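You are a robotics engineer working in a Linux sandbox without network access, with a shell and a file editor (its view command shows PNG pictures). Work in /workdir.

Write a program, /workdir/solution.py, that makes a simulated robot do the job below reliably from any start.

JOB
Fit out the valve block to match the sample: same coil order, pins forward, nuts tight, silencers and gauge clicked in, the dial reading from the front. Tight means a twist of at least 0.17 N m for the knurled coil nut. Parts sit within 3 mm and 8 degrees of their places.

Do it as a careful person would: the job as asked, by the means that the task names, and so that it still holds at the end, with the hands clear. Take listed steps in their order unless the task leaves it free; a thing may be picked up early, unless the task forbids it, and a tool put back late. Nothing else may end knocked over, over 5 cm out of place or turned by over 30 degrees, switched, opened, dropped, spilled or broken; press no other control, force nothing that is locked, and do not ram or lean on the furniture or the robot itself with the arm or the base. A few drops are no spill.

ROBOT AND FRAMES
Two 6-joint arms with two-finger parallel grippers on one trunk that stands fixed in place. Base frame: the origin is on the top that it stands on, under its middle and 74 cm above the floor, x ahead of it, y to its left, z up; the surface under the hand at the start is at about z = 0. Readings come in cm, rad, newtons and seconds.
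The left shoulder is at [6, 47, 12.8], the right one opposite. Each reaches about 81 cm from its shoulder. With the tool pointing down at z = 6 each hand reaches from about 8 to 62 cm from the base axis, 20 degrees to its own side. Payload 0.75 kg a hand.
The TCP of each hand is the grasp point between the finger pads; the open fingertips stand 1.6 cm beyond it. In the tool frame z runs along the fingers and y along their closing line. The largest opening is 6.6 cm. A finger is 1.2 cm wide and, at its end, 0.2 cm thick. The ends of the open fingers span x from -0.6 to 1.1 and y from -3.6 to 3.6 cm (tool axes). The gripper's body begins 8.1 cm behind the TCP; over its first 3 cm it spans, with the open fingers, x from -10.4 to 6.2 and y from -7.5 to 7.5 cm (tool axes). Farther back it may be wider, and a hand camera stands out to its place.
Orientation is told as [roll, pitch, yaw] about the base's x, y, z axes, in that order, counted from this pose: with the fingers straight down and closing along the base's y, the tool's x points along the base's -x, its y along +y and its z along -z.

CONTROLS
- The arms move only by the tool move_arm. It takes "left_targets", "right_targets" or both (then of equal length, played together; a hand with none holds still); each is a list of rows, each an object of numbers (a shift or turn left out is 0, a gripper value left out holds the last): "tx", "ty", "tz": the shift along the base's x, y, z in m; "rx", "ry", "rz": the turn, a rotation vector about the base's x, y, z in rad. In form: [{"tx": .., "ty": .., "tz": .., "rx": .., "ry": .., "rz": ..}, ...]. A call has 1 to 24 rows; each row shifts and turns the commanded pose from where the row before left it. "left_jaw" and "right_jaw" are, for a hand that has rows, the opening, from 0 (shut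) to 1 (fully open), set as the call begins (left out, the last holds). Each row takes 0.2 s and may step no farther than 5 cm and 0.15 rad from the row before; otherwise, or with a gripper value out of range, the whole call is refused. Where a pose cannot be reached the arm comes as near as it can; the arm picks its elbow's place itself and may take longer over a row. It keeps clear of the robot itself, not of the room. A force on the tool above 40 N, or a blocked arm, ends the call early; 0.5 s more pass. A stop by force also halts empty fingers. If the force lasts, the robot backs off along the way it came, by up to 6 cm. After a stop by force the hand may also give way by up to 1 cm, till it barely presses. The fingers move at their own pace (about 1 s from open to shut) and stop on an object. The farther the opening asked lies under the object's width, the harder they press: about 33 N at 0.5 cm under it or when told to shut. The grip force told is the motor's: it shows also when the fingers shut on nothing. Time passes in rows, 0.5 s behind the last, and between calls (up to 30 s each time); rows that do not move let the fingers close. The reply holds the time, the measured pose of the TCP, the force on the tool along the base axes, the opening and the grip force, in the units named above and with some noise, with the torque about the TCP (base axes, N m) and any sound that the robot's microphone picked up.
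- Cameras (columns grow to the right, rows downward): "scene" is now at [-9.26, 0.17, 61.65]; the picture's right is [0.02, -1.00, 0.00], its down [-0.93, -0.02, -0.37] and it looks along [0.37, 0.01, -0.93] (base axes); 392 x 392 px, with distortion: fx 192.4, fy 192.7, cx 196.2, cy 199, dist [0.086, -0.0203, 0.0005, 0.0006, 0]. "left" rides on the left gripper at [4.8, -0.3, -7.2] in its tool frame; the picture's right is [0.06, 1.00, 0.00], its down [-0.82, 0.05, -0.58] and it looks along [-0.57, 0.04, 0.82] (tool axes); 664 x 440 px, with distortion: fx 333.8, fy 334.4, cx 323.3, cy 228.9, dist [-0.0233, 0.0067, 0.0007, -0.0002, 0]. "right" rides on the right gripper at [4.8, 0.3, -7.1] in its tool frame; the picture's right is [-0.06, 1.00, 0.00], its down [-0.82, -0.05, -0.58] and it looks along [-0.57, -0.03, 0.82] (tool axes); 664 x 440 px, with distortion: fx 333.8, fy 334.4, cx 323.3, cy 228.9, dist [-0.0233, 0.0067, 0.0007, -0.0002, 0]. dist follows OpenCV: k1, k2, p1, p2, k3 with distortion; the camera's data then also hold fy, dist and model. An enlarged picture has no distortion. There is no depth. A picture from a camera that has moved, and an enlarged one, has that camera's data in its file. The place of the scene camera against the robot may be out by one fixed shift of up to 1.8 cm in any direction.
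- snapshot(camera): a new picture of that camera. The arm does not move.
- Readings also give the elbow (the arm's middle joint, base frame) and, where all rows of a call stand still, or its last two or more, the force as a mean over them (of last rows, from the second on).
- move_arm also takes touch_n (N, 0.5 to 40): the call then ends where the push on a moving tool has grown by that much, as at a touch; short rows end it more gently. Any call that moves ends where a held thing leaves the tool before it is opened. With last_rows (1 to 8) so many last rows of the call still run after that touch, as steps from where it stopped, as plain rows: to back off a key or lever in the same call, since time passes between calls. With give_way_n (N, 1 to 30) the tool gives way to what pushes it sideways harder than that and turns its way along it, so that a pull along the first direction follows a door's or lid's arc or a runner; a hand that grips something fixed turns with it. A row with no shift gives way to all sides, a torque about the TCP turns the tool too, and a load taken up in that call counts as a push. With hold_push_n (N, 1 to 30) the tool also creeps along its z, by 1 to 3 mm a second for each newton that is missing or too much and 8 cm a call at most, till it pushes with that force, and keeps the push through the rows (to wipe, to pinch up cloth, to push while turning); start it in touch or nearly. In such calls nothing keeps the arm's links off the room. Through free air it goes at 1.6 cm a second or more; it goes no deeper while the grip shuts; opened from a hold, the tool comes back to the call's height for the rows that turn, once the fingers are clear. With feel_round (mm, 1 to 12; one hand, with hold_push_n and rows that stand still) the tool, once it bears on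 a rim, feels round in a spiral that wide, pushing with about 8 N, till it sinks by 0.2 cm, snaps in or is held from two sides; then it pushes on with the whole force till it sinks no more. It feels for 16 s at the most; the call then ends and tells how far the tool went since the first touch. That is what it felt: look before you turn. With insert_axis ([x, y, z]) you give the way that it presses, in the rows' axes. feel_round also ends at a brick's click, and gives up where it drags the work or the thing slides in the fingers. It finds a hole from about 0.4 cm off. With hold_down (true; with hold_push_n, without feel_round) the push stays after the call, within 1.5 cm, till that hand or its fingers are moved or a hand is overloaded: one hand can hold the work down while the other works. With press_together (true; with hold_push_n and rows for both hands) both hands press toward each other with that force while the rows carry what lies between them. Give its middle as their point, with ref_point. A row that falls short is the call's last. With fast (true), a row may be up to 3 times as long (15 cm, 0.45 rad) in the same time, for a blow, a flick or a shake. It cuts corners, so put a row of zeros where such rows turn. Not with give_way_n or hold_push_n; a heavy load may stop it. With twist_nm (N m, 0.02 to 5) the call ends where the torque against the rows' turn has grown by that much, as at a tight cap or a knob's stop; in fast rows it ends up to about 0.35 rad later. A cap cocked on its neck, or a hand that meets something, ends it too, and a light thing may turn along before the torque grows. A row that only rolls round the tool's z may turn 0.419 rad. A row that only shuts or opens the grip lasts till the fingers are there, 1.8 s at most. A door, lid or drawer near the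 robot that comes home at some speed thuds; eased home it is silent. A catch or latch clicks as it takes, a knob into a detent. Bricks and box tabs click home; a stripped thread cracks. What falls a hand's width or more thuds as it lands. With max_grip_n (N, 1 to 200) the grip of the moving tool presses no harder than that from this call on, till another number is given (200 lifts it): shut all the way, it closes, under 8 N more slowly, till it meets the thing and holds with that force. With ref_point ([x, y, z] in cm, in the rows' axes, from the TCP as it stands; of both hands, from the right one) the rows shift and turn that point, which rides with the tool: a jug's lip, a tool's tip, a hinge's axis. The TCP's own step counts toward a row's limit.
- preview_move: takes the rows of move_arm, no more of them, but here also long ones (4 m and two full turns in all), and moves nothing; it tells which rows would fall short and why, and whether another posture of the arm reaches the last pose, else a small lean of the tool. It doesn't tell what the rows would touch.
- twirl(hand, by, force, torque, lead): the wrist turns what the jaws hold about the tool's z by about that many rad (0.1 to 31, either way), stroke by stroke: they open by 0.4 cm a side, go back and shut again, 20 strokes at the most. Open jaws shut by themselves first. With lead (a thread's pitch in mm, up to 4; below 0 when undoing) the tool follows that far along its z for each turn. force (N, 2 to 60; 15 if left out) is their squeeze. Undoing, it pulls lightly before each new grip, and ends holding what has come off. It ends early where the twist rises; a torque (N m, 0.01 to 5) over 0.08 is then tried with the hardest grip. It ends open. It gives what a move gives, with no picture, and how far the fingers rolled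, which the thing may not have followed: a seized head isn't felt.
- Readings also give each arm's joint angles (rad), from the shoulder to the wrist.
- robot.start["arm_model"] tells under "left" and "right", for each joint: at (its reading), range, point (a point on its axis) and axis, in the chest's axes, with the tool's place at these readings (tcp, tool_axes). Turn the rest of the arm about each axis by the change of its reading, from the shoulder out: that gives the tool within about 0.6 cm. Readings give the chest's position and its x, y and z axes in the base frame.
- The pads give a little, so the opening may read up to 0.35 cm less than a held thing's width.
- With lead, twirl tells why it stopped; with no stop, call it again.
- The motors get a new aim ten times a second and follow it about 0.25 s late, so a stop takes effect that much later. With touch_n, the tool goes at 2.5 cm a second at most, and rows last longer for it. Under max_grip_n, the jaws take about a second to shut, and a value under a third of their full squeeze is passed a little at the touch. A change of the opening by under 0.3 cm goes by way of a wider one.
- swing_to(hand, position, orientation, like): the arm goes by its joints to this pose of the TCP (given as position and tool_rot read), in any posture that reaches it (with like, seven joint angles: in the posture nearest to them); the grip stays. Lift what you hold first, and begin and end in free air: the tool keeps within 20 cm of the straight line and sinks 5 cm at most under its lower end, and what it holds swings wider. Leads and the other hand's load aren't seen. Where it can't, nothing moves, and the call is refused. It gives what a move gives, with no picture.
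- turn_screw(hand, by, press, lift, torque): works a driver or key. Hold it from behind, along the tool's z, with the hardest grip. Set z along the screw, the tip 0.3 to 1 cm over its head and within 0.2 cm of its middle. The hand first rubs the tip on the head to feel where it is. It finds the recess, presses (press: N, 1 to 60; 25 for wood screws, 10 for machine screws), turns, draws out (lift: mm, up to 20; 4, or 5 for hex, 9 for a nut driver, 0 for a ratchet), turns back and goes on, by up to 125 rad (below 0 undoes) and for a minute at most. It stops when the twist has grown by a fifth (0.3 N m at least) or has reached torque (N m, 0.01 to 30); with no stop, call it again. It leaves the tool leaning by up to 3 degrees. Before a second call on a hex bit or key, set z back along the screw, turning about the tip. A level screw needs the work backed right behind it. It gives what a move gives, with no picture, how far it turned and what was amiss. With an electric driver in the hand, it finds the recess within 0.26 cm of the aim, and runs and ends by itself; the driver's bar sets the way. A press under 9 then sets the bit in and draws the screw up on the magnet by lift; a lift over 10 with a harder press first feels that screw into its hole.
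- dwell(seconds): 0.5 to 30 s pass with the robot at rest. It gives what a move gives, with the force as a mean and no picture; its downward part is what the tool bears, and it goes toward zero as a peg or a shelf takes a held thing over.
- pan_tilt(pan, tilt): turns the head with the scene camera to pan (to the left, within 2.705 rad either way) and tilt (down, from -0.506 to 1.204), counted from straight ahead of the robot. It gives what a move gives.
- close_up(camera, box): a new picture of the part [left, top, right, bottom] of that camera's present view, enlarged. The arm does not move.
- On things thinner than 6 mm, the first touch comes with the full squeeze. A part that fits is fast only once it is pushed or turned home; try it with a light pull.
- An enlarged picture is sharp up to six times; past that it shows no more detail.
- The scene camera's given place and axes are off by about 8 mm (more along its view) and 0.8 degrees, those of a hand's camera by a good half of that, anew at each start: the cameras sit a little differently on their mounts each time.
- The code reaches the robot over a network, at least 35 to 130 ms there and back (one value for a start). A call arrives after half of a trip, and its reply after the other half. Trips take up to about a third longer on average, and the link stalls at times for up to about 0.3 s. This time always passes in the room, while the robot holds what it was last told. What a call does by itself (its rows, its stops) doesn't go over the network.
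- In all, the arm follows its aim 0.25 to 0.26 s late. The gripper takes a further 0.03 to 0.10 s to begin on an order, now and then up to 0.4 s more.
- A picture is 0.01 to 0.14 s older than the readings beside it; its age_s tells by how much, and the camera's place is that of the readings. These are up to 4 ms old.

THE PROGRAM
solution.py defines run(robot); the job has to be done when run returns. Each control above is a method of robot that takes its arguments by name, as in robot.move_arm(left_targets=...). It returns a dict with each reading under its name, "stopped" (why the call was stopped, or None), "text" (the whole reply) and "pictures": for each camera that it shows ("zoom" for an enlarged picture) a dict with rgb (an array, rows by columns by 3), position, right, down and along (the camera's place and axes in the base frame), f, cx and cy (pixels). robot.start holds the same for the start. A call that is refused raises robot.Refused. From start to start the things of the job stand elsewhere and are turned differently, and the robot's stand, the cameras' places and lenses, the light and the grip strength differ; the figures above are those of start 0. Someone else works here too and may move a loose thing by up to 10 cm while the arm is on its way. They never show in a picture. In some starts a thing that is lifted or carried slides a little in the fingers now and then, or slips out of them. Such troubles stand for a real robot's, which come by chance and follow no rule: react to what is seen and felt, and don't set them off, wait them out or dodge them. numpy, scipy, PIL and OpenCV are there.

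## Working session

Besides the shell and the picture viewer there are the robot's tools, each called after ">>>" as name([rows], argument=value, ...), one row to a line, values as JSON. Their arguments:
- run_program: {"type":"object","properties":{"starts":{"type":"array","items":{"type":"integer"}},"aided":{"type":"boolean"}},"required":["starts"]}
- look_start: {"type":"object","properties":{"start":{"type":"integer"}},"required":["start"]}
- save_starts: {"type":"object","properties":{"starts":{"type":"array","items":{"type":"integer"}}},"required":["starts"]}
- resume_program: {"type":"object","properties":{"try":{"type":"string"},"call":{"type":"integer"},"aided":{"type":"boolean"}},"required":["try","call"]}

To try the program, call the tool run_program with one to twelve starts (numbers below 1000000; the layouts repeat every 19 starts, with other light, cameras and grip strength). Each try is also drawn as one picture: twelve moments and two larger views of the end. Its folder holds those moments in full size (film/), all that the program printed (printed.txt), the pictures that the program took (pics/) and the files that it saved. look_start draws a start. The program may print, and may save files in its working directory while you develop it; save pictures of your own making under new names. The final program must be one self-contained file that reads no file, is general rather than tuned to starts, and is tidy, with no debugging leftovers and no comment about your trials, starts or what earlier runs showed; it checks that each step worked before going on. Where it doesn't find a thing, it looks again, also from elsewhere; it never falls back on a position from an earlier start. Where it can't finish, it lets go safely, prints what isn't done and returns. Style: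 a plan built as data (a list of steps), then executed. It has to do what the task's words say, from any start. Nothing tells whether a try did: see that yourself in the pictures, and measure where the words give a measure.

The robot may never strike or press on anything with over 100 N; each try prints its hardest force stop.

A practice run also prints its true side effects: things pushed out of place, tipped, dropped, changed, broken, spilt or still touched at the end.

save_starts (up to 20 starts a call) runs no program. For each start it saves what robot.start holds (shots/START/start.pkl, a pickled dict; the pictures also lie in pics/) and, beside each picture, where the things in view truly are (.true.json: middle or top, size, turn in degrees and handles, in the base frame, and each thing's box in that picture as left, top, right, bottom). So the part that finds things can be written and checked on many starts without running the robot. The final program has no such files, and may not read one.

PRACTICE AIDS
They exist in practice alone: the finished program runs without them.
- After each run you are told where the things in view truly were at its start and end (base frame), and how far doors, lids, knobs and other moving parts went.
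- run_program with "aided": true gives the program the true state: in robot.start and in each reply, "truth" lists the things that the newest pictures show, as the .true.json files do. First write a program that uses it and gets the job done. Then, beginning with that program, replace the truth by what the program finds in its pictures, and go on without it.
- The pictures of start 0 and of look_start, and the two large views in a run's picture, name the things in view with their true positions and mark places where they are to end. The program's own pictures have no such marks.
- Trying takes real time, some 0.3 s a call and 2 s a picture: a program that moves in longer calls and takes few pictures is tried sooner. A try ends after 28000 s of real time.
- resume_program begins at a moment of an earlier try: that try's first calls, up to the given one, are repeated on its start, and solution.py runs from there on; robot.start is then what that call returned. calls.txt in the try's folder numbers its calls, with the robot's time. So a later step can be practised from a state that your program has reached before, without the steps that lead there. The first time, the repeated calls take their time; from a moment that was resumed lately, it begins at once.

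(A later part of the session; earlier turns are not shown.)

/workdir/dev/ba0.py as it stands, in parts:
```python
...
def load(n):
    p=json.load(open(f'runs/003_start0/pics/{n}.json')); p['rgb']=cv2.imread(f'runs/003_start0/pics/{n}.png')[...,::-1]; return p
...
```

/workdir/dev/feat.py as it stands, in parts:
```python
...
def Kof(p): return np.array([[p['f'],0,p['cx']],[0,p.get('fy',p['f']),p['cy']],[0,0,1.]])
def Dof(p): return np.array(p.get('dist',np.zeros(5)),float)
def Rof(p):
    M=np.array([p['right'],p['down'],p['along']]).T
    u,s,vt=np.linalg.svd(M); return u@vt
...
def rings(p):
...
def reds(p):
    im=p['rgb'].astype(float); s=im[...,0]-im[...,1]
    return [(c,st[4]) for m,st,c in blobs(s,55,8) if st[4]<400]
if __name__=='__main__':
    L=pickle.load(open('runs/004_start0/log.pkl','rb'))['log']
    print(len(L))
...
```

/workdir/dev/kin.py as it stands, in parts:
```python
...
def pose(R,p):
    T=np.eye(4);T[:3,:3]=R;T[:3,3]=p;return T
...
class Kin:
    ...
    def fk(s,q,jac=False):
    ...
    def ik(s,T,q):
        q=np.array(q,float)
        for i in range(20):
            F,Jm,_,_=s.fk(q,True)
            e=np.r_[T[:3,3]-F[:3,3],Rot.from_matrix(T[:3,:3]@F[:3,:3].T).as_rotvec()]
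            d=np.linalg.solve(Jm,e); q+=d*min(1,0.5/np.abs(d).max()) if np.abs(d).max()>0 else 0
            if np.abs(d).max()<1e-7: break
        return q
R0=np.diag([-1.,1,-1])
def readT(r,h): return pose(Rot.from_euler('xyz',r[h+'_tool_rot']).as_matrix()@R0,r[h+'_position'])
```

```bash
cd /workdir; cat > dev/ba2.py <<'EOF'
import sys; sys.path.insert(0,'dev')
from feat import *; from kin import *
from scipy.optimize import least_squares
from scipy.sparse import lil_matrix
np.set_printoptions(precision=4,suppress=True,linewidth=200)
D=pickle.load(open('runs/004_start0/log.pkl','rb'));L=D['log']
def model(m):
    a,xb,zb,v,xs,zs,d,rr=m
    r=np.array([[0,(1-i)*a,0] for i in range(3)])
    b=np.array([[xb,(1-i)*v,zb] for i in range(3)])
    s=np.array([[xs,(1-i)*v+k*d,zs] for i in range(3) for k in (1,-1)])
    return r,b,s
m0=np.array([6.404,4.256,1.72,5.361,4.769,3.059,0.923,0.75])
def proj(p,T,X):
    Xc=X@T[:3,:3].T+T[:3,3]
    return cv2.projectPoints(Xc,np.zeros(3),np.zeros(3),Kof(p),Dof(p))[0][:,0]
def darkpt(g,uv,r):
    c=np.array(uv,float)
    for it in range(4):
        x,y=np.meshgrid(np.arange(-r,r+.1,.5),np.arange(-r,r+.1,.5))
        w=cv2.remap(g,(x+c[0]).astype('f4'),(y+c[1]).astype('f4'),cv2.INTER_LINEAR)
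        m=np.hypot(x,y)<=r
        hi=np.percentile(w[m],60); lo=w[m].min()
        k=np.clip((hi+lo)/2+0.15*(hi-lo)-w,0,None)*m
        if k.sum()==0: return None
        c+=[(k*x).sum()/k.sum(),(k*y).sum()/k.sum()]
    return c if hi-lo>30 and hi>100 else None
def edges(img,p,T,X,Xn,rng):
    uv=proj(p,T,X); n=proj(p,T,X+0.01*Xn)-uv; 
    t=proj(p,T,X+0.01*np.cross([0,0,1],Xn))-uv; t/=np.linalg.norm(t,axis=1)[:,None]
    nn=np.c_[t[:,1],-t[:,0]]; nn*=np.sign((nn*n).sum(1))[:,None]
    s=np.arange(-rng-1,rng+1.01,.25)
    P=uv[:,None]+nn[:,None]*s[None,:,None]
    pr=cv2.remap(img,P[...,0].astype('f4'),P[...,1].astype('f4'),cv2.INTER_CUBIC)
    g=pr[:,8:]-pr[:,:-8]; k=g.argmax(1); ok=(g.max(1)>25)&(k>0)&(k<g.shape[1]-1)
    k=np.clip(k,1,g.shape[1]-2); i=np.arange(len(k)); a,b,c=g[i,k-1],g[i,k],g[i,k+1]
    off=s[4:-4][k]+.25*.5*(a-c)/np.minimum(a-2*b+c,-1e-6)
    return uv+nn*off[:,None],nn,ok
B0=pose(np.eye(3),[21.72,-2.752,1.405])
ang=np.linspace(0,2*np.pi,24,endpoint=False); U=np.c_[np.cos(ang),np.sin(ang),0*ang]
def ringpts(m): return (model(m)[0][:,None]+m[7]*U[None]).reshape(-1,3)
def upd(T,d): return pose(rv(d[:3]),d[3:])@T
frames=[]
corr={}
for ie,e in enumerate(L):
    p=e['pic']; C=pose(Rof(p),p['position']); T=np.linalg.inv(C)@B0
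    r,b,s=model(m0); R=[c for c,a in rings(p)]; RB=[c for c,a in reds(p)]
    if len(R)<2: continue
    pr=proj(p,T,r); best=None
    for i in range(3):
        for c in R:
            sh=c-pr[i]; cost=sum(min(20,min(np.linalg.norm(x+sh-c2) for c2 in R)) for x in pr)+0.1*np.linalg.norm(sh)
            if best is None or cost<best[0]: best=(cost,sh)
    pairs=[]
    for X,cs,th in ((r,R,25),(b,RB,20)):
        for x,u in zip(X,proj(p,T,X)+best[1]):
            if not cs: continue
            d=[np.linalg.norm(u-c) for c in cs]
            if min(d)<th: pairs.append((x,cs[int(np.argmin(d))]))
    X=np.array([a for a,_ in pairs]);uv=np.array([a for _,a in pairs])
    d=least_squares(lambda d:np.r_[(proj(p,upd(T,d),X)-uv).ravel(),d[:3]/0.03,d[3:]/0.5],np.zeros(6)).x; T=upd(T,d)
    im=p['rgb'].astype('f4'); g=im.mean(2); rb=im[...,0]-im[...,2]
    for it in range(3):
        sp=[darkpt(g,u,5 if it==0 else 3.5) for u in proj(p,T,s)]; si=[i for i in range(6) if sp[i] is not None]; sp=np.array([sp[i] for i in si]).reshape(-1,2)
        eu,en,ok=edges(rb,p,T,ringpts(m0),np.tile(U,(3,1)),3)
        f=lambda d:np.r_[(proj(p,upd(T,d),s)[si]-sp).ravel(),0.4*((proj(p,upd(T,d),ringpts(m0))-eu)*en).sum(1)[ok],d[:3]/0.1,d[3:]/2]
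        o=least_squares(f,np.zeros(6),loss='soft_l1',f_scale=0.5); T=upd(T,o.x)
    rs=np.linalg.norm(proj(p,T,s)[si]-sp,axis=1); keep=rs<1.2
    si=[a for a,k in zip(si,keep) if k]; sp=sp[keep]
    if len(si)>=4 and ok.sum()>35: frames.append(dict(i=ie,T=T,si=si,sp=sp,eu=eu,en=en,ok=ok))
    else: print('skip',ie,len(si),ok.sum())
print(len(frames))
def fres(m,f,T):
    p=L[f['i']]['pic']
    return np.r_[(proj(p,T,model(m)[2])[f['si']]-f['sp']).ravel(),0.4*((proj(p,T,ringpts(m))-f['eu'])*f['en']).sum(1)[f['ok']]]
def mk(x):
    m=m0.copy(); m[3:8]=x[:5]; return m
def res(x): return np.concatenate([fres(mk(x),f,upd(f['T'],x[5+6*k:11+6*k])) for k,f in enumerate(frames)])
ns=[len(fres(m0,f,f['T'])) for f in frames]; S=lil_matrix((sum(ns),5+6*len(frames)),dtype=int); o=0
for k,n in enumerate(ns): S[o:o+n,:5]=1;S[o:o+n,5+6*k:11+6*k]=1;o+=n
s=least_squares(res,np.r_[m0[3:8],np.zeros(6*len(frames))],jac_sparsity=S,loss='soft_l1',f_scale=0.3,x_scale='jac',tr_options=dict(atol=1e-10,btol=1e-10),max_nfev=30)
print(mk(s.x),np.median(np.abs(s.fun)))
for k,f in enumerate(frames): f['T']=upd(f['T'],s.x[5+6*k:11+6*k])
pickle.dump((mk(s.x),frames),open('dev/frames.pkl','wb'))
EOF
time python3 dev/ba2.py
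cat > dev/ba3.py <<'EOF'
import sys; sys.path.insert(0,'dev')
from feat import *; from kin import *
from scipy.optimize import least_squares
np.set_printoptions(precision=3,suppress=True,linewidth=200)
D=pickle.load(open('runs/004_start0/log.pkl','rb'));L=D['log']
m,frames=pickle.load(open('dev/frames.pkl','rb'))
K={h:Kin(D['model'][h]) for h in ('left','right')}
for h in K:
    F=[f for f in frames if L[f['i']]['hand']==h]
    M0=np.linalg.inv(readT(L[F[0]['i']]['read'],h))@pose(Rof(L[F[0]['i']]['pic']),L[F[0]['i']]['pic']['position'])
    for f in F:
        e=L[f['i']]; C=pose(Rof(e['pic']),e['pic']['position'])
        B=C@f['T']
        T=readT(e['read'],h)
        q=K[h].ik(T,np.array(e['read'][h+'_joint angles'])[J]); qc=K[h].ik(pose(e['cmd'][1]@R0,e['cmd'][0]),q)
        print(h,f['i'],e['tag'].ljust(5),B[:3,3],np.degrees(Rot.from_matrix(B[:3,:3]).as_rotvec()),(q-qc)*1000)
EOF
python3 dev/ba3.py
```

```text
skip 70 3 72
skip 88 1 72
89
[6.404  4.256  1.72   5.3687 4.8294 2.9393 0.9292 0.8201] 0.0413810813215179
left 0 c     [22.545 -2.594  1.723] [ 1.318 -0.346  2.288] [ 4.229 -8.22  17.693 -5.463 -6.131  0.09 ]
left 1 c     [22.514 -2.562  1.734] [ 1.324 -0.186  2.29 ] [ 4.522 -3.812 11.368 -6.397 -4.542  2.35 ]
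left 2 step  [22.519 -2.631  1.747] [ 1.361 -0.395  2.309] [ 6.912 -7.339 16.609 -5.472 -5.948  6.743]
left 3 step  [22.517 -2.606  1.725] [ 1.277 -0.406  2.313] [-1.034  3.957 -2.249 -5.2    3.857  0.795]
left 4 step  [22.555 -2.577  1.704] [ 1.287 -0.599  2.279] [-0.256  9.939 -0.791 -7.166  5.296  1.567]
left 5 step  [22.541 -2.581  1.722] [ 1.385 -0.421  2.258] [ 6.16   2.096 10.893 -4.956 -2.019  6.031]
left 6 step  [22.534 -2.585  1.74 ] [ 1.36  -0.478  2.297] [ 6.61  21.018  0.33  -6.209  1.916  6.519]
left 7 step  [22.531 -2.58   1.733] [ 1.288 -0.448  2.268] [ 3.348 -0.818 15.073 -6.196 -5.854  3.208]
left 8 step  [22.494 -2.57   1.701] [ 1.209 -0.421  2.276] [-0.112 -5.023 12.469 -6.399 -4.425 -0.376]
left 9 step  [22.523 -2.577  1.726] [ 1.318 -0.225  2.286] [ 3.274 16.634  4.371 -6.21   2.262  3.097]
left 10 step  [22.516 -2.57   1.711] [ 1.331 -0.615  2.278] [ 3.887 14.678  8.306 -7.748 -1.329  3.58 ]
left 11 step  [22.524 -2.583  1.742] [ 1.293 -0.338  2.281] [ 3.834 16.362 -2.859 -7.746  8.152  3.595]
left 12 step  [22.5   -2.571  1.779] [ 1.408 -0.251  2.3  ] [ 3.86  12.918  2.201 -8.277  2.097  3.791]
left 13 step  [22.513 -2.597  1.725] [ 1.291 -0.444  2.284] [ 3.994 13.223 11.411 -7.739 -2.979  3.833]
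left 14 out   [22.425 -2.673  1.724] [ 1.329 -0.229  2.32 ] [ 0.901 -6.181 14.803 -6.5   -5.828  5.588]
left 15 back  [22.521 -2.593  1.746] [ 1.306 -0.683  2.247] [ 3.498 22.91   4.596 -6.433  2.068  0.3  ]
left 16 out   [22.66  -2.455  1.742] [ 1.316 -0.599  2.26 ] [ 5.154 21.068  1.644 -7.99   4.124  0.168]
left 17 back  [22.524 -2.575  1.714] [ 1.36  -0.403  2.29 ] [  1.579 -11.213  23.004  -8.263  -9.407   8.394]
left 18 out   [22.618 -2.611  1.652] [ 1.357 -0.433  2.255] [ 3.302 20.958  0.08  -7.907  2.696  7.66 ]
left 19 back  [22.515 -2.61   1.703] [ 1.306 -0.355  2.279] [  1.475 -15.862  33.031  -6.405 -14.172  -0.643]
left 20 out   [22.417 -2.504  1.787] [ 1.234 -0.479  2.334] [  0.637 -11.811  26.678  -7.042  -9.847  -0.234]
left 21 back  [22.524 -2.548  1.69 ] [ 1.351 -0.558  2.256] [ 4.062 17.776  9.82  -6.762 -2.418  7.904]
left 22 out   [22.48  -2.493  1.577] [ 1.148 -0.446  2.345] [  4.572  -8.912  24.093  -8.458 -12.817   4.809]
left 23 back  [22.497 -2.568  1.732] [ 1.366 -0.309  2.287] [ 3.496 22.064 -1.728 -6.829  4.826  5.292]
left 24 out   [22.528 -2.653  1.808] [ 1.373 -0.591  2.212] [ 4.021 18.722  1.549 -8.087  2.328  4.616]
left 25 back  [22.546 -2.601  1.793] [ 1.319 -0.391  2.286] [ 4.13  21.896 14.299 -8.177 -7.267  4.991]
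left 26 out   [22.656 -2.485  1.836] [ 1.338 -0.483  2.209] [ 2.538 22.359  2.593 -6.656  4.375  1.171]
left 27 back  [22.52  -2.576  1.696] [ 1.297 -0.672  2.28 ] [ 1.938 -7.768 16.287 -8.274 -6.161  4.727]
left 28 out   [22.682 -2.552  1.753] [ 1.252 -0.77   2.403] [  0.814  -9.568  21.813  -6.111 -11.173  -2.447]
left 29 back  [22.51  -2.592  1.722] [ 1.27  -0.459  2.297] [  7.948  26.006  -5.226 -15.762   8.639   5.591]
left 30 out   [22.328 -2.634  1.702] [1.238 0.293 2.04 ] [  7.156  22.7    -2.23  -17.285   8.287  14.38 ]
left 31 back  [22.532 -2.567  1.712] [ 1.417 -0.366  2.329] [ 2.063 -8.372 18.276 -5.382 -9.705  3.928]
left 32 out   [22.401 -2.456  1.662] [ 1.749 -0.08   2.081] [  6.257  -9.744  18.919 -17.932 -11.103   6.962]
left 33 back  [22.56  -2.58   1.753] [ 1.412 -0.668  2.31 ] [ 2.976 24.813 -1.973 -3.005  5.867 -2.195]
left 34 out   [22.654 -2.722  1.848] [ 0.809 -0.57   2.441] [ 1.485 20.513  5.316 -3.933 -0.912 -2.154]
left 35 back  [22.501 -2.589  1.727] [ 1.3   -0.585  2.285] [  3.167 -11.954  22.607 -13.861 -13.469   4.862]
left 36 out   [22.607 -2.433  1.722] [ 1.31  -0.422  2.34 ] [  3.792  -2.271   7.212 -15.091   2.375  -4.665]
left 37 back  [22.505 -2.562  1.708] [ 1.317 -0.45   2.288] [ 4.031 -1.368  3.312 -8.943  2.306  5.748]
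left 38 out   [22.359 -2.667  1.704] [ 1.441 -0.286  2.275] [ 3.527 -1.12   5.542 -1.653 -0.27   4.47 ]
left 39 back  [22.507 -2.591  1.71 ] [ 1.347 -0.343  2.342] [ 2.909 -0.604  4.365 -7.088  1.119 -0.307]
left 40 yaw   [22.163 -2.808  1.611] [ 1.534 -0.39   2.248] [ 2.042 21.76   8.458  1.061 -1.954  4.053]
left 41 yaw   [21.843 -2.631  1.598] [ 1.626 -0.582  2.268] [-3.468  7.956 -9.081 16.636 17.235  3.29 ]
left 42 yaw   [21.764 -2.328  1.657] [ 1.449 -0.855  2.366] [  0.06   15.989 -26.736  11.362  36.057   5.995]
left 43 yaw   [21.96 -2.76  1.6 ] [ 1.6   -0.477  2.187] [-8.061 24.639 -0.305 13.588  5.228 -9.819]
left 44 yaw   [22.44  -2.591  1.64 ] [ 1.25  -0.248  2.319] [  0.162 -15.732  29.522  -9.168 -15.144  -0.78 ]
right 46 c     [22.047 -2.441  1.179] [1.486 0.325 2.385] [  5.156 -18.064  29.995  -3.583  -7.91    0.067]
right 47 c     [22.031 -2.465  1.164] [1.49  0.386 2.387] [  4.238 -13.115  19.465  -3.163  -6.43    0.147]
right 48 step  [22.055 -2.509  1.193] [1.465 0.366 2.417] [  5.485 -14.349  20.598  -3.848  -4.465   6.354]
right 49 step  [22.045 -2.49   1.172] [1.444 0.381 2.383] [ 1.269 -5.117  5.193 -5.385  0.109  1.089]
right 50 step  [22.047 -2.445  1.195] [1.519 0.357 2.393] [ 0.849  3.748  0.802 -6.753  2.621  0.678]
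right 51 step  [22.059 -2.479  1.154] [1.589 0.268 2.412] [ 8.688 -5.692 15.844 -6.763 -2.998  8.516]
right 52 step  [22.079 -2.512  1.172] [1.45  0.403 2.411] [  4.471 -13.132  18.728  -7.329  -2.882   4.158]
right 53 step  [22.056 -2.508  1.18 ] [1.448 0.434 2.38 ] [ 6.661  9.364 -4.922 -5.895  6.197  6.47 ]
right 54 step  [22.035 -2.49   1.212] [1.325 0.414 2.3  ] [ 6.891 17.61  -1.706 -5.193  4.536  6.795]
right 55 step  [22.048 -2.485  1.191] [1.51  0.288 2.407] [ 3.306 -4.875 17.838 -5.931 -2.342  3.158]
right 56 step  [22.032 -2.468  1.178] [1.511 0.355 2.432] [ 3.939 -5.207 18.39  -7.139 -5.116  3.652]
right 57 step  [22.054 -2.463  1.166] [1.439 0.264 2.39 ] [ 3.872 -4.595 -0.338 -6.595  2.574  3.623]
right 58 step  [22.047 -2.491  1.182] [1.445 0.275 2.369] [ 3.818 -3.906  5.184 -6.391  1.743  3.72 ]
right 59 step  [22.042 -2.495  1.169] [1.42  0.422 2.359] [ 4.384 -4.692 14.514 -6.795 -2.694  4.21 ]
right 60 out   [22.022 -2.587  1.206] [1.353 0.274 2.375] [  3.172 -12.337  18.507  -6.862  -2.433   7.827]
right 61 back  [22.061 -2.496  1.214] [1.414 0.404 2.341] [ 5.147 17.566 -0.212 -5.945  4.954 -0.039]
right 62 out   [22.114 -2.406  1.133] [1.384 0.562 2.311] [ 7.581 20.355 -6.96  -5.944  6.745  2.559]
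right 63 back  [22.034 -2.495  1.193] [1.496 0.182 2.421] [  1.755 -12.494  17.112  -6.05   -2.522   6.577]
right 64 out   [22.174 -2.59   1.101] [1.416 0.397 2.463] [  4.842 -19.453  33.44   -6.391 -10.855   1.048]
right 65 back  [22.055 -2.521  1.172] [1.493 0.498 2.428] [ 7.706 15.66  -2.389 -6.624  5.594  9.509]
right 66 out   [21.914 -2.404  1.254] [1.448 0.335 2.323] [ 5.273 15.608 -2.202 -6.351  3.431  8.545]
right 67 back  [22.06  -2.45   1.181] [1.502 0.368 2.395] [  4.363 -20.182  32.168  -6.401  -8.978   1.216]
right 68 out   [21.997 -2.406  1.018] [1.351 0.279 2.504] [  4.385 -13.561  22.43   -7.165  -7.126   2.85 ]
right 69 back  [22.086 -2.509  1.205] [1.46  0.351 2.359] [ 4.373 18.173 -0.898 -5.895  5.045  2.188]
right 71 back  [22.046 -2.531  1.256] [1.479 0.369 2.368] [ 4.58  12.701 23.751 -6.372 -6.866  2.434]
right 72 out   [22.148 -2.449  1.265] [1.283 0.357 2.22 ] [ 5.384 13.048  5.468 -6.276  2.577  1.994]
right 73 back  [22.038 -2.45   1.189] [1.436 0.398 2.39 ] [  4.493 -19.338  31.101  -5.713 -10.602   8.36 ]
right 74 out   [22.227 -2.331  1.233] [ 1.427 -0.109  2.261] [  5.788  10.266   4.415 -12.271   0.954   8.996]
right 75 back  [22.044 -2.473  1.19 ] [1.429 0.278 2.389] [  1.514 -17.982  29.187  -2.151 -14.102   3.453]
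right 76 out   [21.913 -2.695  1.158] [1.421 0.909 2.395] [  0.211 -22.587  37.072  -1.303 -18.178   2.243]
right 77 back  [22.058 -2.522  1.209] [1.433 0.458 2.428] [  6.355  11.024   7.688 -10.383  -4.357   7.158]
right 78 out   [21.816 -2.334  1.049] [1.833 0.386 2.258] [  3.515 -18.672  27.178 -13.244 -13.792   6.967]
right 79 back  [22.054 -2.524  1.208] [1.534 0.421 2.385] [ 0.888 13.532  3.466  1.755 -1.441 -4.118]
right 80 out   [22.188 -2.663  1.357] [0.783 0.354 2.373] [ 3.593 16.637 -2.166  1.246  3.137 -5.613]
right 81 back  [22.039 -2.487  1.208] [1.551 0.289 2.433] [  3.341 -13.253  18.73  -11.375  -6.312   8.03 ]
right 82 out   [22.093 -2.112  1.176] [1.614 0.045 2.521] [  0.507 -11.149  14.221   4.568  -8.474   3.629]
right 83 back  [22.047 -2.486  1.17 ] [1.419 0.295 2.389] [ 1.226 -9.289 11.452 -2.567 -0.968 -2.856]
right 84 out   [21.865 -2.79   1.185] [1.496 0.498 2.348] [  4.087  -4.494   5.887 -13.036   5.764   6.651]
right 85 back  [22.058 -2.496  1.183] [1.489 0.414 2.491] [ 4.895 -3.976  8.966 -5.713 -3.827  8.729]
right 86 yaw   [21.795 -1.839  1.153] [1.252 0.291 2.382] [ 0.064 22.327  6.    10.998  5.282 -1.107]
right 87 yaw   [21.113 -1.639  1.153] [ 1.244 -0.18   2.475] [ -4.973  11.889 -23.901  18.799  36.85    0.336]
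right 89 yaw   [21.453 -1.675  1.177] [1.306 0.063 2.467] [-12.053  23.208 -12.566  18.868  18.87  -14.155]
right 90 yaw   [21.989 -2.47   1.109] [1.455 0.317 2.441] [ -1.451 -17.079  26.723  -0.739  -7.777  -8.536]
right 91 yaw   [21.454 -3.181  1.013] [1.606 0.473 2.489] [ 10.784   2.668  -5.592 -19.639  19.248  -1.525]
real	0m8.155s
user	0m8.091s
sys	0m0.309s
```

```bash
cd /workdir; cat > dev/ba4.py <<'EOF'
import sys; sys.path.insert(0,'dev')
from feat import *; from kin import *
from scipy.optimize import least_squares
np.set_printoptions(precision=3,suppress=True,linewidth=200)
D=pickle.load(open('runs/004_start0/log.pkl','rb'));L=D['log']
m,frames=pickle.load(open('dev/frames.pkl','rb'))
K={h:Kin(D['model'][h]) for h in ('left','right')}
def upd(d): return pose(rv(d[:3]),d[3:])
M0={}
for h in K:
    # given camera = shift + tool*mount
    E=[e for e in L if e['hand']==h]
    def r(x):
        o=[]
        for e in E:
            T=readT(e['read'],h); C=pose(Rof(e['pic']),e['pic']['position'])
            P=upd(np.r_[0,0,0,x[6:9]])@T@upd(x[:6])
            o+=list(P[:3,3]-C[:3,3])+list(10*Rot.from_matrix(P[:3,:3]@C[:3,:3].T).as_rotvec())
        return np.r_[o,x[8]]
    s=least_squares(r,np.r_[-.49,-.46,1.46,4.8,0,-7.2,0,0,0]); print(h,s.x,np.std(s.fun.reshape(-1)[:-1].reshape(-1,6),axis=0)); M0[h]=(upd(s.x[:6]),s.x[6:9])
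for f in frames:
    e=L[f['i']];h=e['hand']; C=pose(Rof(e['pic']),e['pic']['position']-M0[h][1])
    f['h']=h; f['q']=K[h].ik(C@np.linalg.inv(M0[h][0]),np.array(e['read'][h+'_joint angles'])[J])
    T,Jm,A,P=K[h].fk(f['q'],True)
    # gravity torque from point masses: elbow, wrist, hand
    ms=[(P[2],0.8,1),((P[2]+P[4])/2,0.6,2),(P[4],0.3,3),(T[:3,3]-12*T[:3,2],0.8,5)]
    f['g']=np.array([sum(np.dot(A[j],np.cross((x-P[j])/100,[0,0,-9.81*w])) for x,w,k in ms if k>=j) for j in range(6)])
print(frames[0]['g'])
def res(x,show=False,wc=1):
    sc=x[0]; B=pose(rv([0,0,x[4]]),x[1:4]); o=[]
    for f in frames:
        k=5 if f['h']=='left' else 23; y=x[k:k+18]
        T=K[f['h']].fk(f['q']+y[:6]+y[12:18]*f['g'])
        C=T@upd(y[6:12])@M0[f['h']][0]
        Tm=f['T'].copy(); Tm[:3,3]*=sc
        Bm=C@Tm; c=np.array([3,0,1.5,1])*[sc,sc,sc,1]
        d=np.r_[(Bm@c-B@c)[:3]/0.015,Rot.from_matrix(Bm[:3,:3]@B[:3,:3].T).as_rotvec()/0.002]
        if show: print(f['h'],f['i'],d[:3]*0.15,np.degrees(d[3:]*.002))
        o+=list(d)
    for k in (5,23): o+=list(x[k:k+6]/0.04)+list(x[k+6:k+9]/0.008)+list(x[k+9:k+12]/0.4)+list(x[k+12:k+18]/(0.02*wc))
    return np.array(o)
for wc in (1e-4,1):
    s=least_squares(res,np.r_[1,22,-2.5,2,0,np.zeros(36)],kwargs=dict(wc=wc))
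    print(s.x[:5],'\n',s.x[5:23].reshape(3,6),'\n',s.x[23:].reshape(3,6),np.sqrt(np.mean(s.fun**2)),m*s.x[0])
    print(np.sqrt(np.diag(np.linalg.inv(s.jac.T@s.jac))))
    print(np.std(s.fun[:-36].reshape(-1,6),axis=0))
res(s.x,True)
EOF
time python3 dev/ba4.py | awk 'NR<30 || NR%3==0'
```

```text
left [-0.489 -0.462  1.46   4.757 -0.283 -7.204 -0.041  0.058  0.01 ] [0.022 0.028 0.03  0.012 0.01  0.009]
right [-0.468 -0.498  1.575  4.752  0.285 -7.154  0.     0.163  0.002] [0.02  0.026 0.027 0.008 0.012 0.007]
[ 0.     8.991  4.116  0.003 -0.002 -0.   ]
[ 0.97  21.717 -3.258  2.452 -0.012] 
 [[ 0.004  0.008 -0.01   0.016 -0.015 -0.045]
 [ 0.001 -0.002  0.002  0.155  0.259 -0.111]
 [-0.     0.     0.     0.     0.     0.   ]] 
 [[-0.008  0.002  0.006 -0.01   0.016  0.044]
 [-0.    -0.004  0.002  0.581  0.189 -0.777]
 [ 0.    -0.     0.     0.    -0.    -0.   ]] 0.9476344485594683 [6.212 4.129 1.668 5.208 4.685 2.851 0.901 0.796]
[0.001 0.053 0.024 0.061 0.001 0.001 0.001 0.002 0.001 0.001 0.008 0.001 0.001 0.008 0.012 0.01  0.037 0.    0.    0.    0.    0.    0.    0.001 0.001 0.002 0.001 0.001 0.008 0.001 0.001 0.008 0.014
 0.013 0.037 0.    0.    0.    0.    0.    0.   ]
[1.136 1.053 1.311 0.626 0.973 0.35 ]
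[ 0.97  21.704 -3.274  2.244 -0.012] 
 [[ 0.005  0.006 -0.021  0.016 -0.015 -0.045]
 [ 0.001 -0.002  0.002  0.157  0.255  0.097]
 [-0.     0.     0.003  0.011  0.009  0.   ]] 
 [[-0.007 -0.    -0.004 -0.01   0.015  0.044]
 [-0.    -0.004  0.002  0.58   0.192 -0.587]
 [ 0.     0.     0.003  0.016 -0.     0.   ]] 0.929983862862341 [6.215 4.13  1.669 5.21  4.687 2.852 0.902 0.796]
[0.001 0.064 0.052 0.117 0.001 0.001 0.005 0.011 0.001 0.002 0.008 0.001 0.001 0.008 0.013 0.01  0.114 0.02  0.    0.003 0.006 0.006 0.02  0.001 0.005 0.012 0.001 0.002 0.008 0.001 0.001 0.008 0.014
 0.013 0.114 0.02  0.    0.003 0.006 0.006 0.02 ]
[1.126 0.99  1.308 0.62  0.952 0.349]
left 0 [ 0.233 -0.224  0.096] [0.012 0.012 0.005]
left 1 [0.01  0.099 0.102] [0.025 0.172 0.003]
left 2 [ 0.122 -0.439  0.372] [ 0.052 -0.046  0.02 ]
left 3 [ 0.09  -0.2    0.131] [-0.033 -0.05   0.024]
left 4 [ 0.152 -0.131 -0.129] [-0.034 -0.206  0.002]
left 5 [ 0.14  -0.158 -0.011] [ 0.072 -0.042 -0.023]
left 6 [-0.063  0.013  0.092] [ 0.028 -0.071  0.036]
left 9 [ 0.078  0.066 -0.263] [-0.004  0.183  0.009]
left 12 [-0.101  0.197  0.202] [0.093 0.142 0.033]
left 15 [-0.055 -0.05   0.055] [-0.036 -0.26  -0.019]
left 18 [-0.09   0.341  0.109] [ 0.009 -0.055  0.047]
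left 21 [-0.014  0.367 -0.529] [ 0.016 -0.143 -0.008]
left 24 [ 0.307 -0.049 -0.174] [ 0.039 -0.187  0.029]
left 27 [-0.092  0.023  0.028] [-0.013 -0.316 -0.002]
left 30 [-0.026 -0.052 -0.066] [-0.007  0.139 -0.016]
left 33 [0.389 0.062 0.128] [ 0.07  -0.252  0.04 ]
left 36 [-0.006 -0.039  0.052] [ 0.09  -0.067  0.048]
left 39 [-0.096 -0.124 -0.06 ] [0.046 0.016 0.054]
left 42 [-0.003  0.008  0.445] [ 0.148 -0.325 -0.036]
right 46 [ 0.006  0.214 -0.029] [ 0.036 -0.041 -0.005]
right 49 [-0.057 -0.024 -0.093] [-0.     0.029 -0.015]
right 52 [ 0.137 -0.188  0.013] [0.007 0.035 0.008]
right 55 [0.024 0.046 0.061] [ 0.057 -0.096  0.02 ]
right 58 [-0.109  0.048 -0.082] [-0.002 -0.091 -0.017]
right 61 [0.097 0.179 0.191] [-0.042 -0.005 -0.043]
right 64 [-0.006  0.008 -0.065] [-0.019  0.008  0.01 ]
right 67 [ 0.177  0.153 -0.058] [0.062 0.001 0.002]
right 71 [ 0.06  -0.106  0.487] [ 0.015 -0.062 -0.003]
right 74 [ 0.284 -0.186 -0.316] [-0.041  0.034 -0.004]
right 77 [ 0.03  -0.004  0.07 ] [-0.007  0.058  0.04 ]
right 80 [-0.228 -0.089 -0.123] [-0.108 -0.051 -0.1  ]
right 83 [-0.013 -0.11  -0.054] [-0.037 -0.055 -0.003]
right 86 [ 0.149 -0.027 -0.084] [-0.095  0.047 -0.013]
right 90 [-0.218  0.141 -0.155] [ 0.001 -0.004  0.004]
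real	0m10.072s
user	0m10.483s
sys	0m0.134s
```

```bash
cd /workdir; cat > solution.py <<'EOF'
import sys; sys.path.insert(0,'/workdir/dev')
from kin import *
import pickle
np.set_printoptions(precision=1,suppress=True,linewidth=200)
def run(robot):
    h='left'; K=Kin(robot.start['arm_model'][h]); log=[]
    st={}
    def note(tag,r):
        q=K.ik(readT(r,h),np.array(r[h+'_joint angles'])[J]); T,Jm,_,_=K.fk(q,True); Jm[:3]/=100
        tau=Jm.T@np.r_[r[h+'_wrist_force'],r[h+'_wrist_torque']]
        log.append((tag,r['clock'],st['qc'].copy(),q,tau,{k:v for k,v in r.items() if k!='pictures'}))
        print(tag,r['clock'],'cmd',(st['qc']-st['q0'])*1000,'e',(q-st['qc'])*1000,'tau',np.round(tau,2).tolist(),r[h+'_position'],r[h+'_wrist_force'],r['stopped'])
        return q
    def send(tag,qs,**k):
        rows=[];T=K.fk(st['qc'])
        for q in qs:
            N=K.fk(q); d=np.r_[(N[:3,3]-T[:3,3])/100,Rot.from_matrix(N[:3,:3]@T[:3,:3].T).as_rotvec()]
            rows.append(dict(zip(('tx','ty','tz','rx','ry','rz'),map(float,d)))); T=N
        st['qc']=np.array(qs[-1])
        r=robot.move_arm(left_targets=rows,**k); return note(tag,r)
    def swing(p):
        r=robot.swing_to(hand=h,position=p,orientation=[0,0,0]); print(r['text'])
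        st['qc']=K.ik(pose(R0,p),np.array(r[h+'_joint angles'])[J]); st['q0']=st['qc'].copy(); note('swing',r)
    r=robot.move_arm(right_targets=[dict(ty=-0.04)]*6)
    swing([26,5,15]); q0=st['q0']
    send('still',[q0]*3)
    d=np.array([5,15,9,10,6,5])*1e-3
    for j in range(6):
        for a in [0.5,1,1.5,2,2.5,3,2,1,0,-0.5,-1,-1.5,-2,-2.5,-3,0]:
            q=q0.copy(); q[j]+=a*d[j]; send('j%d'%j,[q]*3)
    for rep in range(2):
      for amp in ([2,-1.8,1.6,-1.45,1.3,-1.15,1,-.85,.7,-.5],[3,-2.7,2.4,-2.2,2,-1.8,1.6,-1.45,1.3,-1.15,1,-.85,.7,-.5],[2,2,-1.7,-1.7,1.5,1.5,-1.3,-1.3,1.1,1.1,-.9,-.9,.7,.7]):
        q=q0+np.array([3,3,-3,3,3,3])*d*(1 if rep else -1)
        send('away',[q]*2); send('ret',[q0]*2)
        send('degauss',[q0+a*d for a in amp]+[q0]*2)
    swing([34,5,10]); 
    send('close',[st['q0']]*2,left_jaw=0)
    for z in [6,4,3,2.5,2,1.5,1,0.5,0,-0.5,-1,-1.5,-2,-2.5,-3,-2,-1,0,1,2,3,5]:
        q=K.ik(pose(R0,[34,5,z]),st['qc']); send('z%.1f'%z,[(q+st['qc'])/2,q,q,q])
        if abs(log[-1][5]['left_wrist_force'][2])>25: break
    pickle.dump(log,open('log.pkl','wb'))
EOF
```

```text
(no output)
```

>>> run_program(starts=[0], aided=true)

```text
start 0: the program crashed; ended at 125 s after 105 calls; force stops 0; side effects: none; picture: runs/005_start0/film.png
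truly, at the start (base frame, cm): green valve coil middle [16.2, 23.6, 2.3], turned -46.0 degrees; orange valve coil middle [19.1, 19.5, 2.3], turned -60.0 degrees; blue valve coil middle [13.1, 27.9, 2.3], turned -50.0 degrees; knurled coil nut middle [8.2, 24.4, 1.5], turned -54.0 degrees; knurled coil nut middle [11.2, 20.2, 1.5], turned -54.0 degrees; knurled coil nut middle [12.4, 15.7, 1.5], turned 4.0 degrees; silencer middle [26.7, -20.9, 3.2], turned -106.0 degrees; silencer middle [25.5, -25.2, 3.2], turned -106.0 degrees; pressure gauge middle [23.9, -31.0, 2.7], turned -106.0 degrees; kit board middle [24.6, -26.5, 1.1], turned -106.0 degrees; kit board middle [13.7, 21.9, 0.4], turned -54.0 degrees; green parts bin middle [55.5, -33.0, 3.8], turned -88.0 degrees
truly, at the end (base frame, cm): green valve coil middle [16.2, 23.6, 2.3], turned -46.0 degrees; orange valve coil middle [19.1, 19.5, 2.3], turned -60.0 degrees; blue valve coil middle [13.1, 27.9, 2.3], turned -50.0 degrees; knurled coil nut middle [8.2, 24.4, 1.5], turned -54.0 degrees; knurled coil nut middle [11.2, 20.2, 1.5], turned -54.0 degrees; knurled coil nut middle [12.4, 15.7, 1.5], turned 4.0 degrees; silencer middle [26.7, -20.9, 3.2], turned -106.0 degrees; silencer middle [25.5, -25.2, 3.2], turned -106.0 degrees; pressure gauge middle [23.9, -31.0, 2.7], turned -106.0 degrees; kit board middle [13.7, 21.9, 0.4], turned -54.0 degrees; kit board middle [24.6, -26.5, 1.1], turned -106.0 degrees; green parts bin middle [55.5, -33.0, 3.8], turned -88.0 degrees
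.  0.  0.  0.  0. -5.] e [ 1.   9.7 12.1 -1.8 -1.7  6.2] tau [-0.16, 0.32, 0.62, 0.03, 0.19, 0.03] [25.89, 5.21, 14.19] [-0.6, 1.9, -1.2] None
j5 113.6 cmd [ 0.   0.   0.   0.   0.  -7.5] e [ 1.1 10.  11.4 -1.8 -1.2  8.7] tau [-0.29, 0.59, 0.91, -0.06, 0.28, -0.0] [25.89, 5.2, 14.2] [-0.5, 2.5, -1.8] None
j5 114.7 cmd [  0.   0.   0.   0.   0. -10.] e [ 1.3  9.8 11.6 -1.9 -1.3  7.5] tau [-0.23, 0.0, 0.43, -0.07, 0.3, 0.04] [25.88, 5.2, 14.2] [-0.4, 1.8, -0.2] None
j5 115.9 cmd [  0.    0.    0.    0.    0.  -12.5] e [ 1.3  9.8 11.6 -1.9 -1.3 10. ] tau [-0.13, -0.28, 0.36, 0.0, 0.42, 0.01] [25.88, 5.2, 14.2] [-0.7, 2.1, 0.5] None
j5 117.1 cmd [  0.   0.   0.   0.   0. -15.] e [ 1.2  9.6 12.4 -2.  -1.8  9.4] tau [-0.01, -0.02, -0.71, 0.04, -0.54, 0.03] [25.88, 5.21, 14.19] [1.2, -2.6, 0.2] None
j5 118.3 cmd [0. 0. 0. 0. 0. 0.] e [ 1.2  9.6 12.4 -1.8 -1.8  1.3] tau [-0.72, 0.28, 0.53, -0.28, 0.26, -0.01] [25.88, 5.21, 14.19] [0.8, 2.0, -0.7] None
away 119.3 cmd [-15. -45.  27. -30. -18. -15.] e [ 1.7 27.  10.3  5.6  0.3  4. ] tau [0.31, 0.2, -2.35, 0.16, -1.82, 0.01] [26.74, 5.99, 14.73] [3.9, -9.3, 0.4] None
ret 120.3 cmd [0. 0. 0. 0. 0. 0.] e [ 2.  -0.2 22.  -2.3 -5.1  2.2] tau [0.42, 0.43, 2.41, 0.13, 1.55, -0.01] [25.78, 5.36, 14.36] [-4.6, 7.6, -1.7] None
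degauss 123.3 cmd [0. 0. 0. 0. 0. 0.] e [ 1.2 17.2 11.3 -0.3  0.1  0.1] tau [-0.26, -0.29, -1.7, -0.06, -1.1, 0.01] [25.85, 5.2, 13.87] [3.2, -5.5, 1.1] None
away 124.2 cmd [-15. -45.  27. -30. -18. -15.] e [ 4.1 27.9  3.8  2.1  8.6  7.8] tau [-0.03, 0.03, -2.25, 0.06, -1.66, 0.02] [26.7, 5.98, 14.88] [4.2, -8.3, 0.8] None
ret 125.2 cmd [0. 0. 0. 0. 0. 0.] e [-0.2 -0.7 21.1 -3.8 -3.3 -1.8] tau [-0.02, 0.54, 2.26, -0.07, 1.38, 0.0] [25.89, 5.43, 14.41] [-3.4, 7.2, -1.9] None
Traceback (most recent call last):
  File "solution.py", line 35, in run
    send('degauss',[q0+a*d for a in amp]+[q0]*2)
    ~~~~^^^^^^^^^^^^^^^^^^^^^^^^^^^^^^^^^^^^^^^^
  File "solution.py", line 20, in send
    r=robot.move_arm(left_targets=rows,**k); return note(tag,r)
Refused: row 2 steps farther than a row can; nothing moved
```

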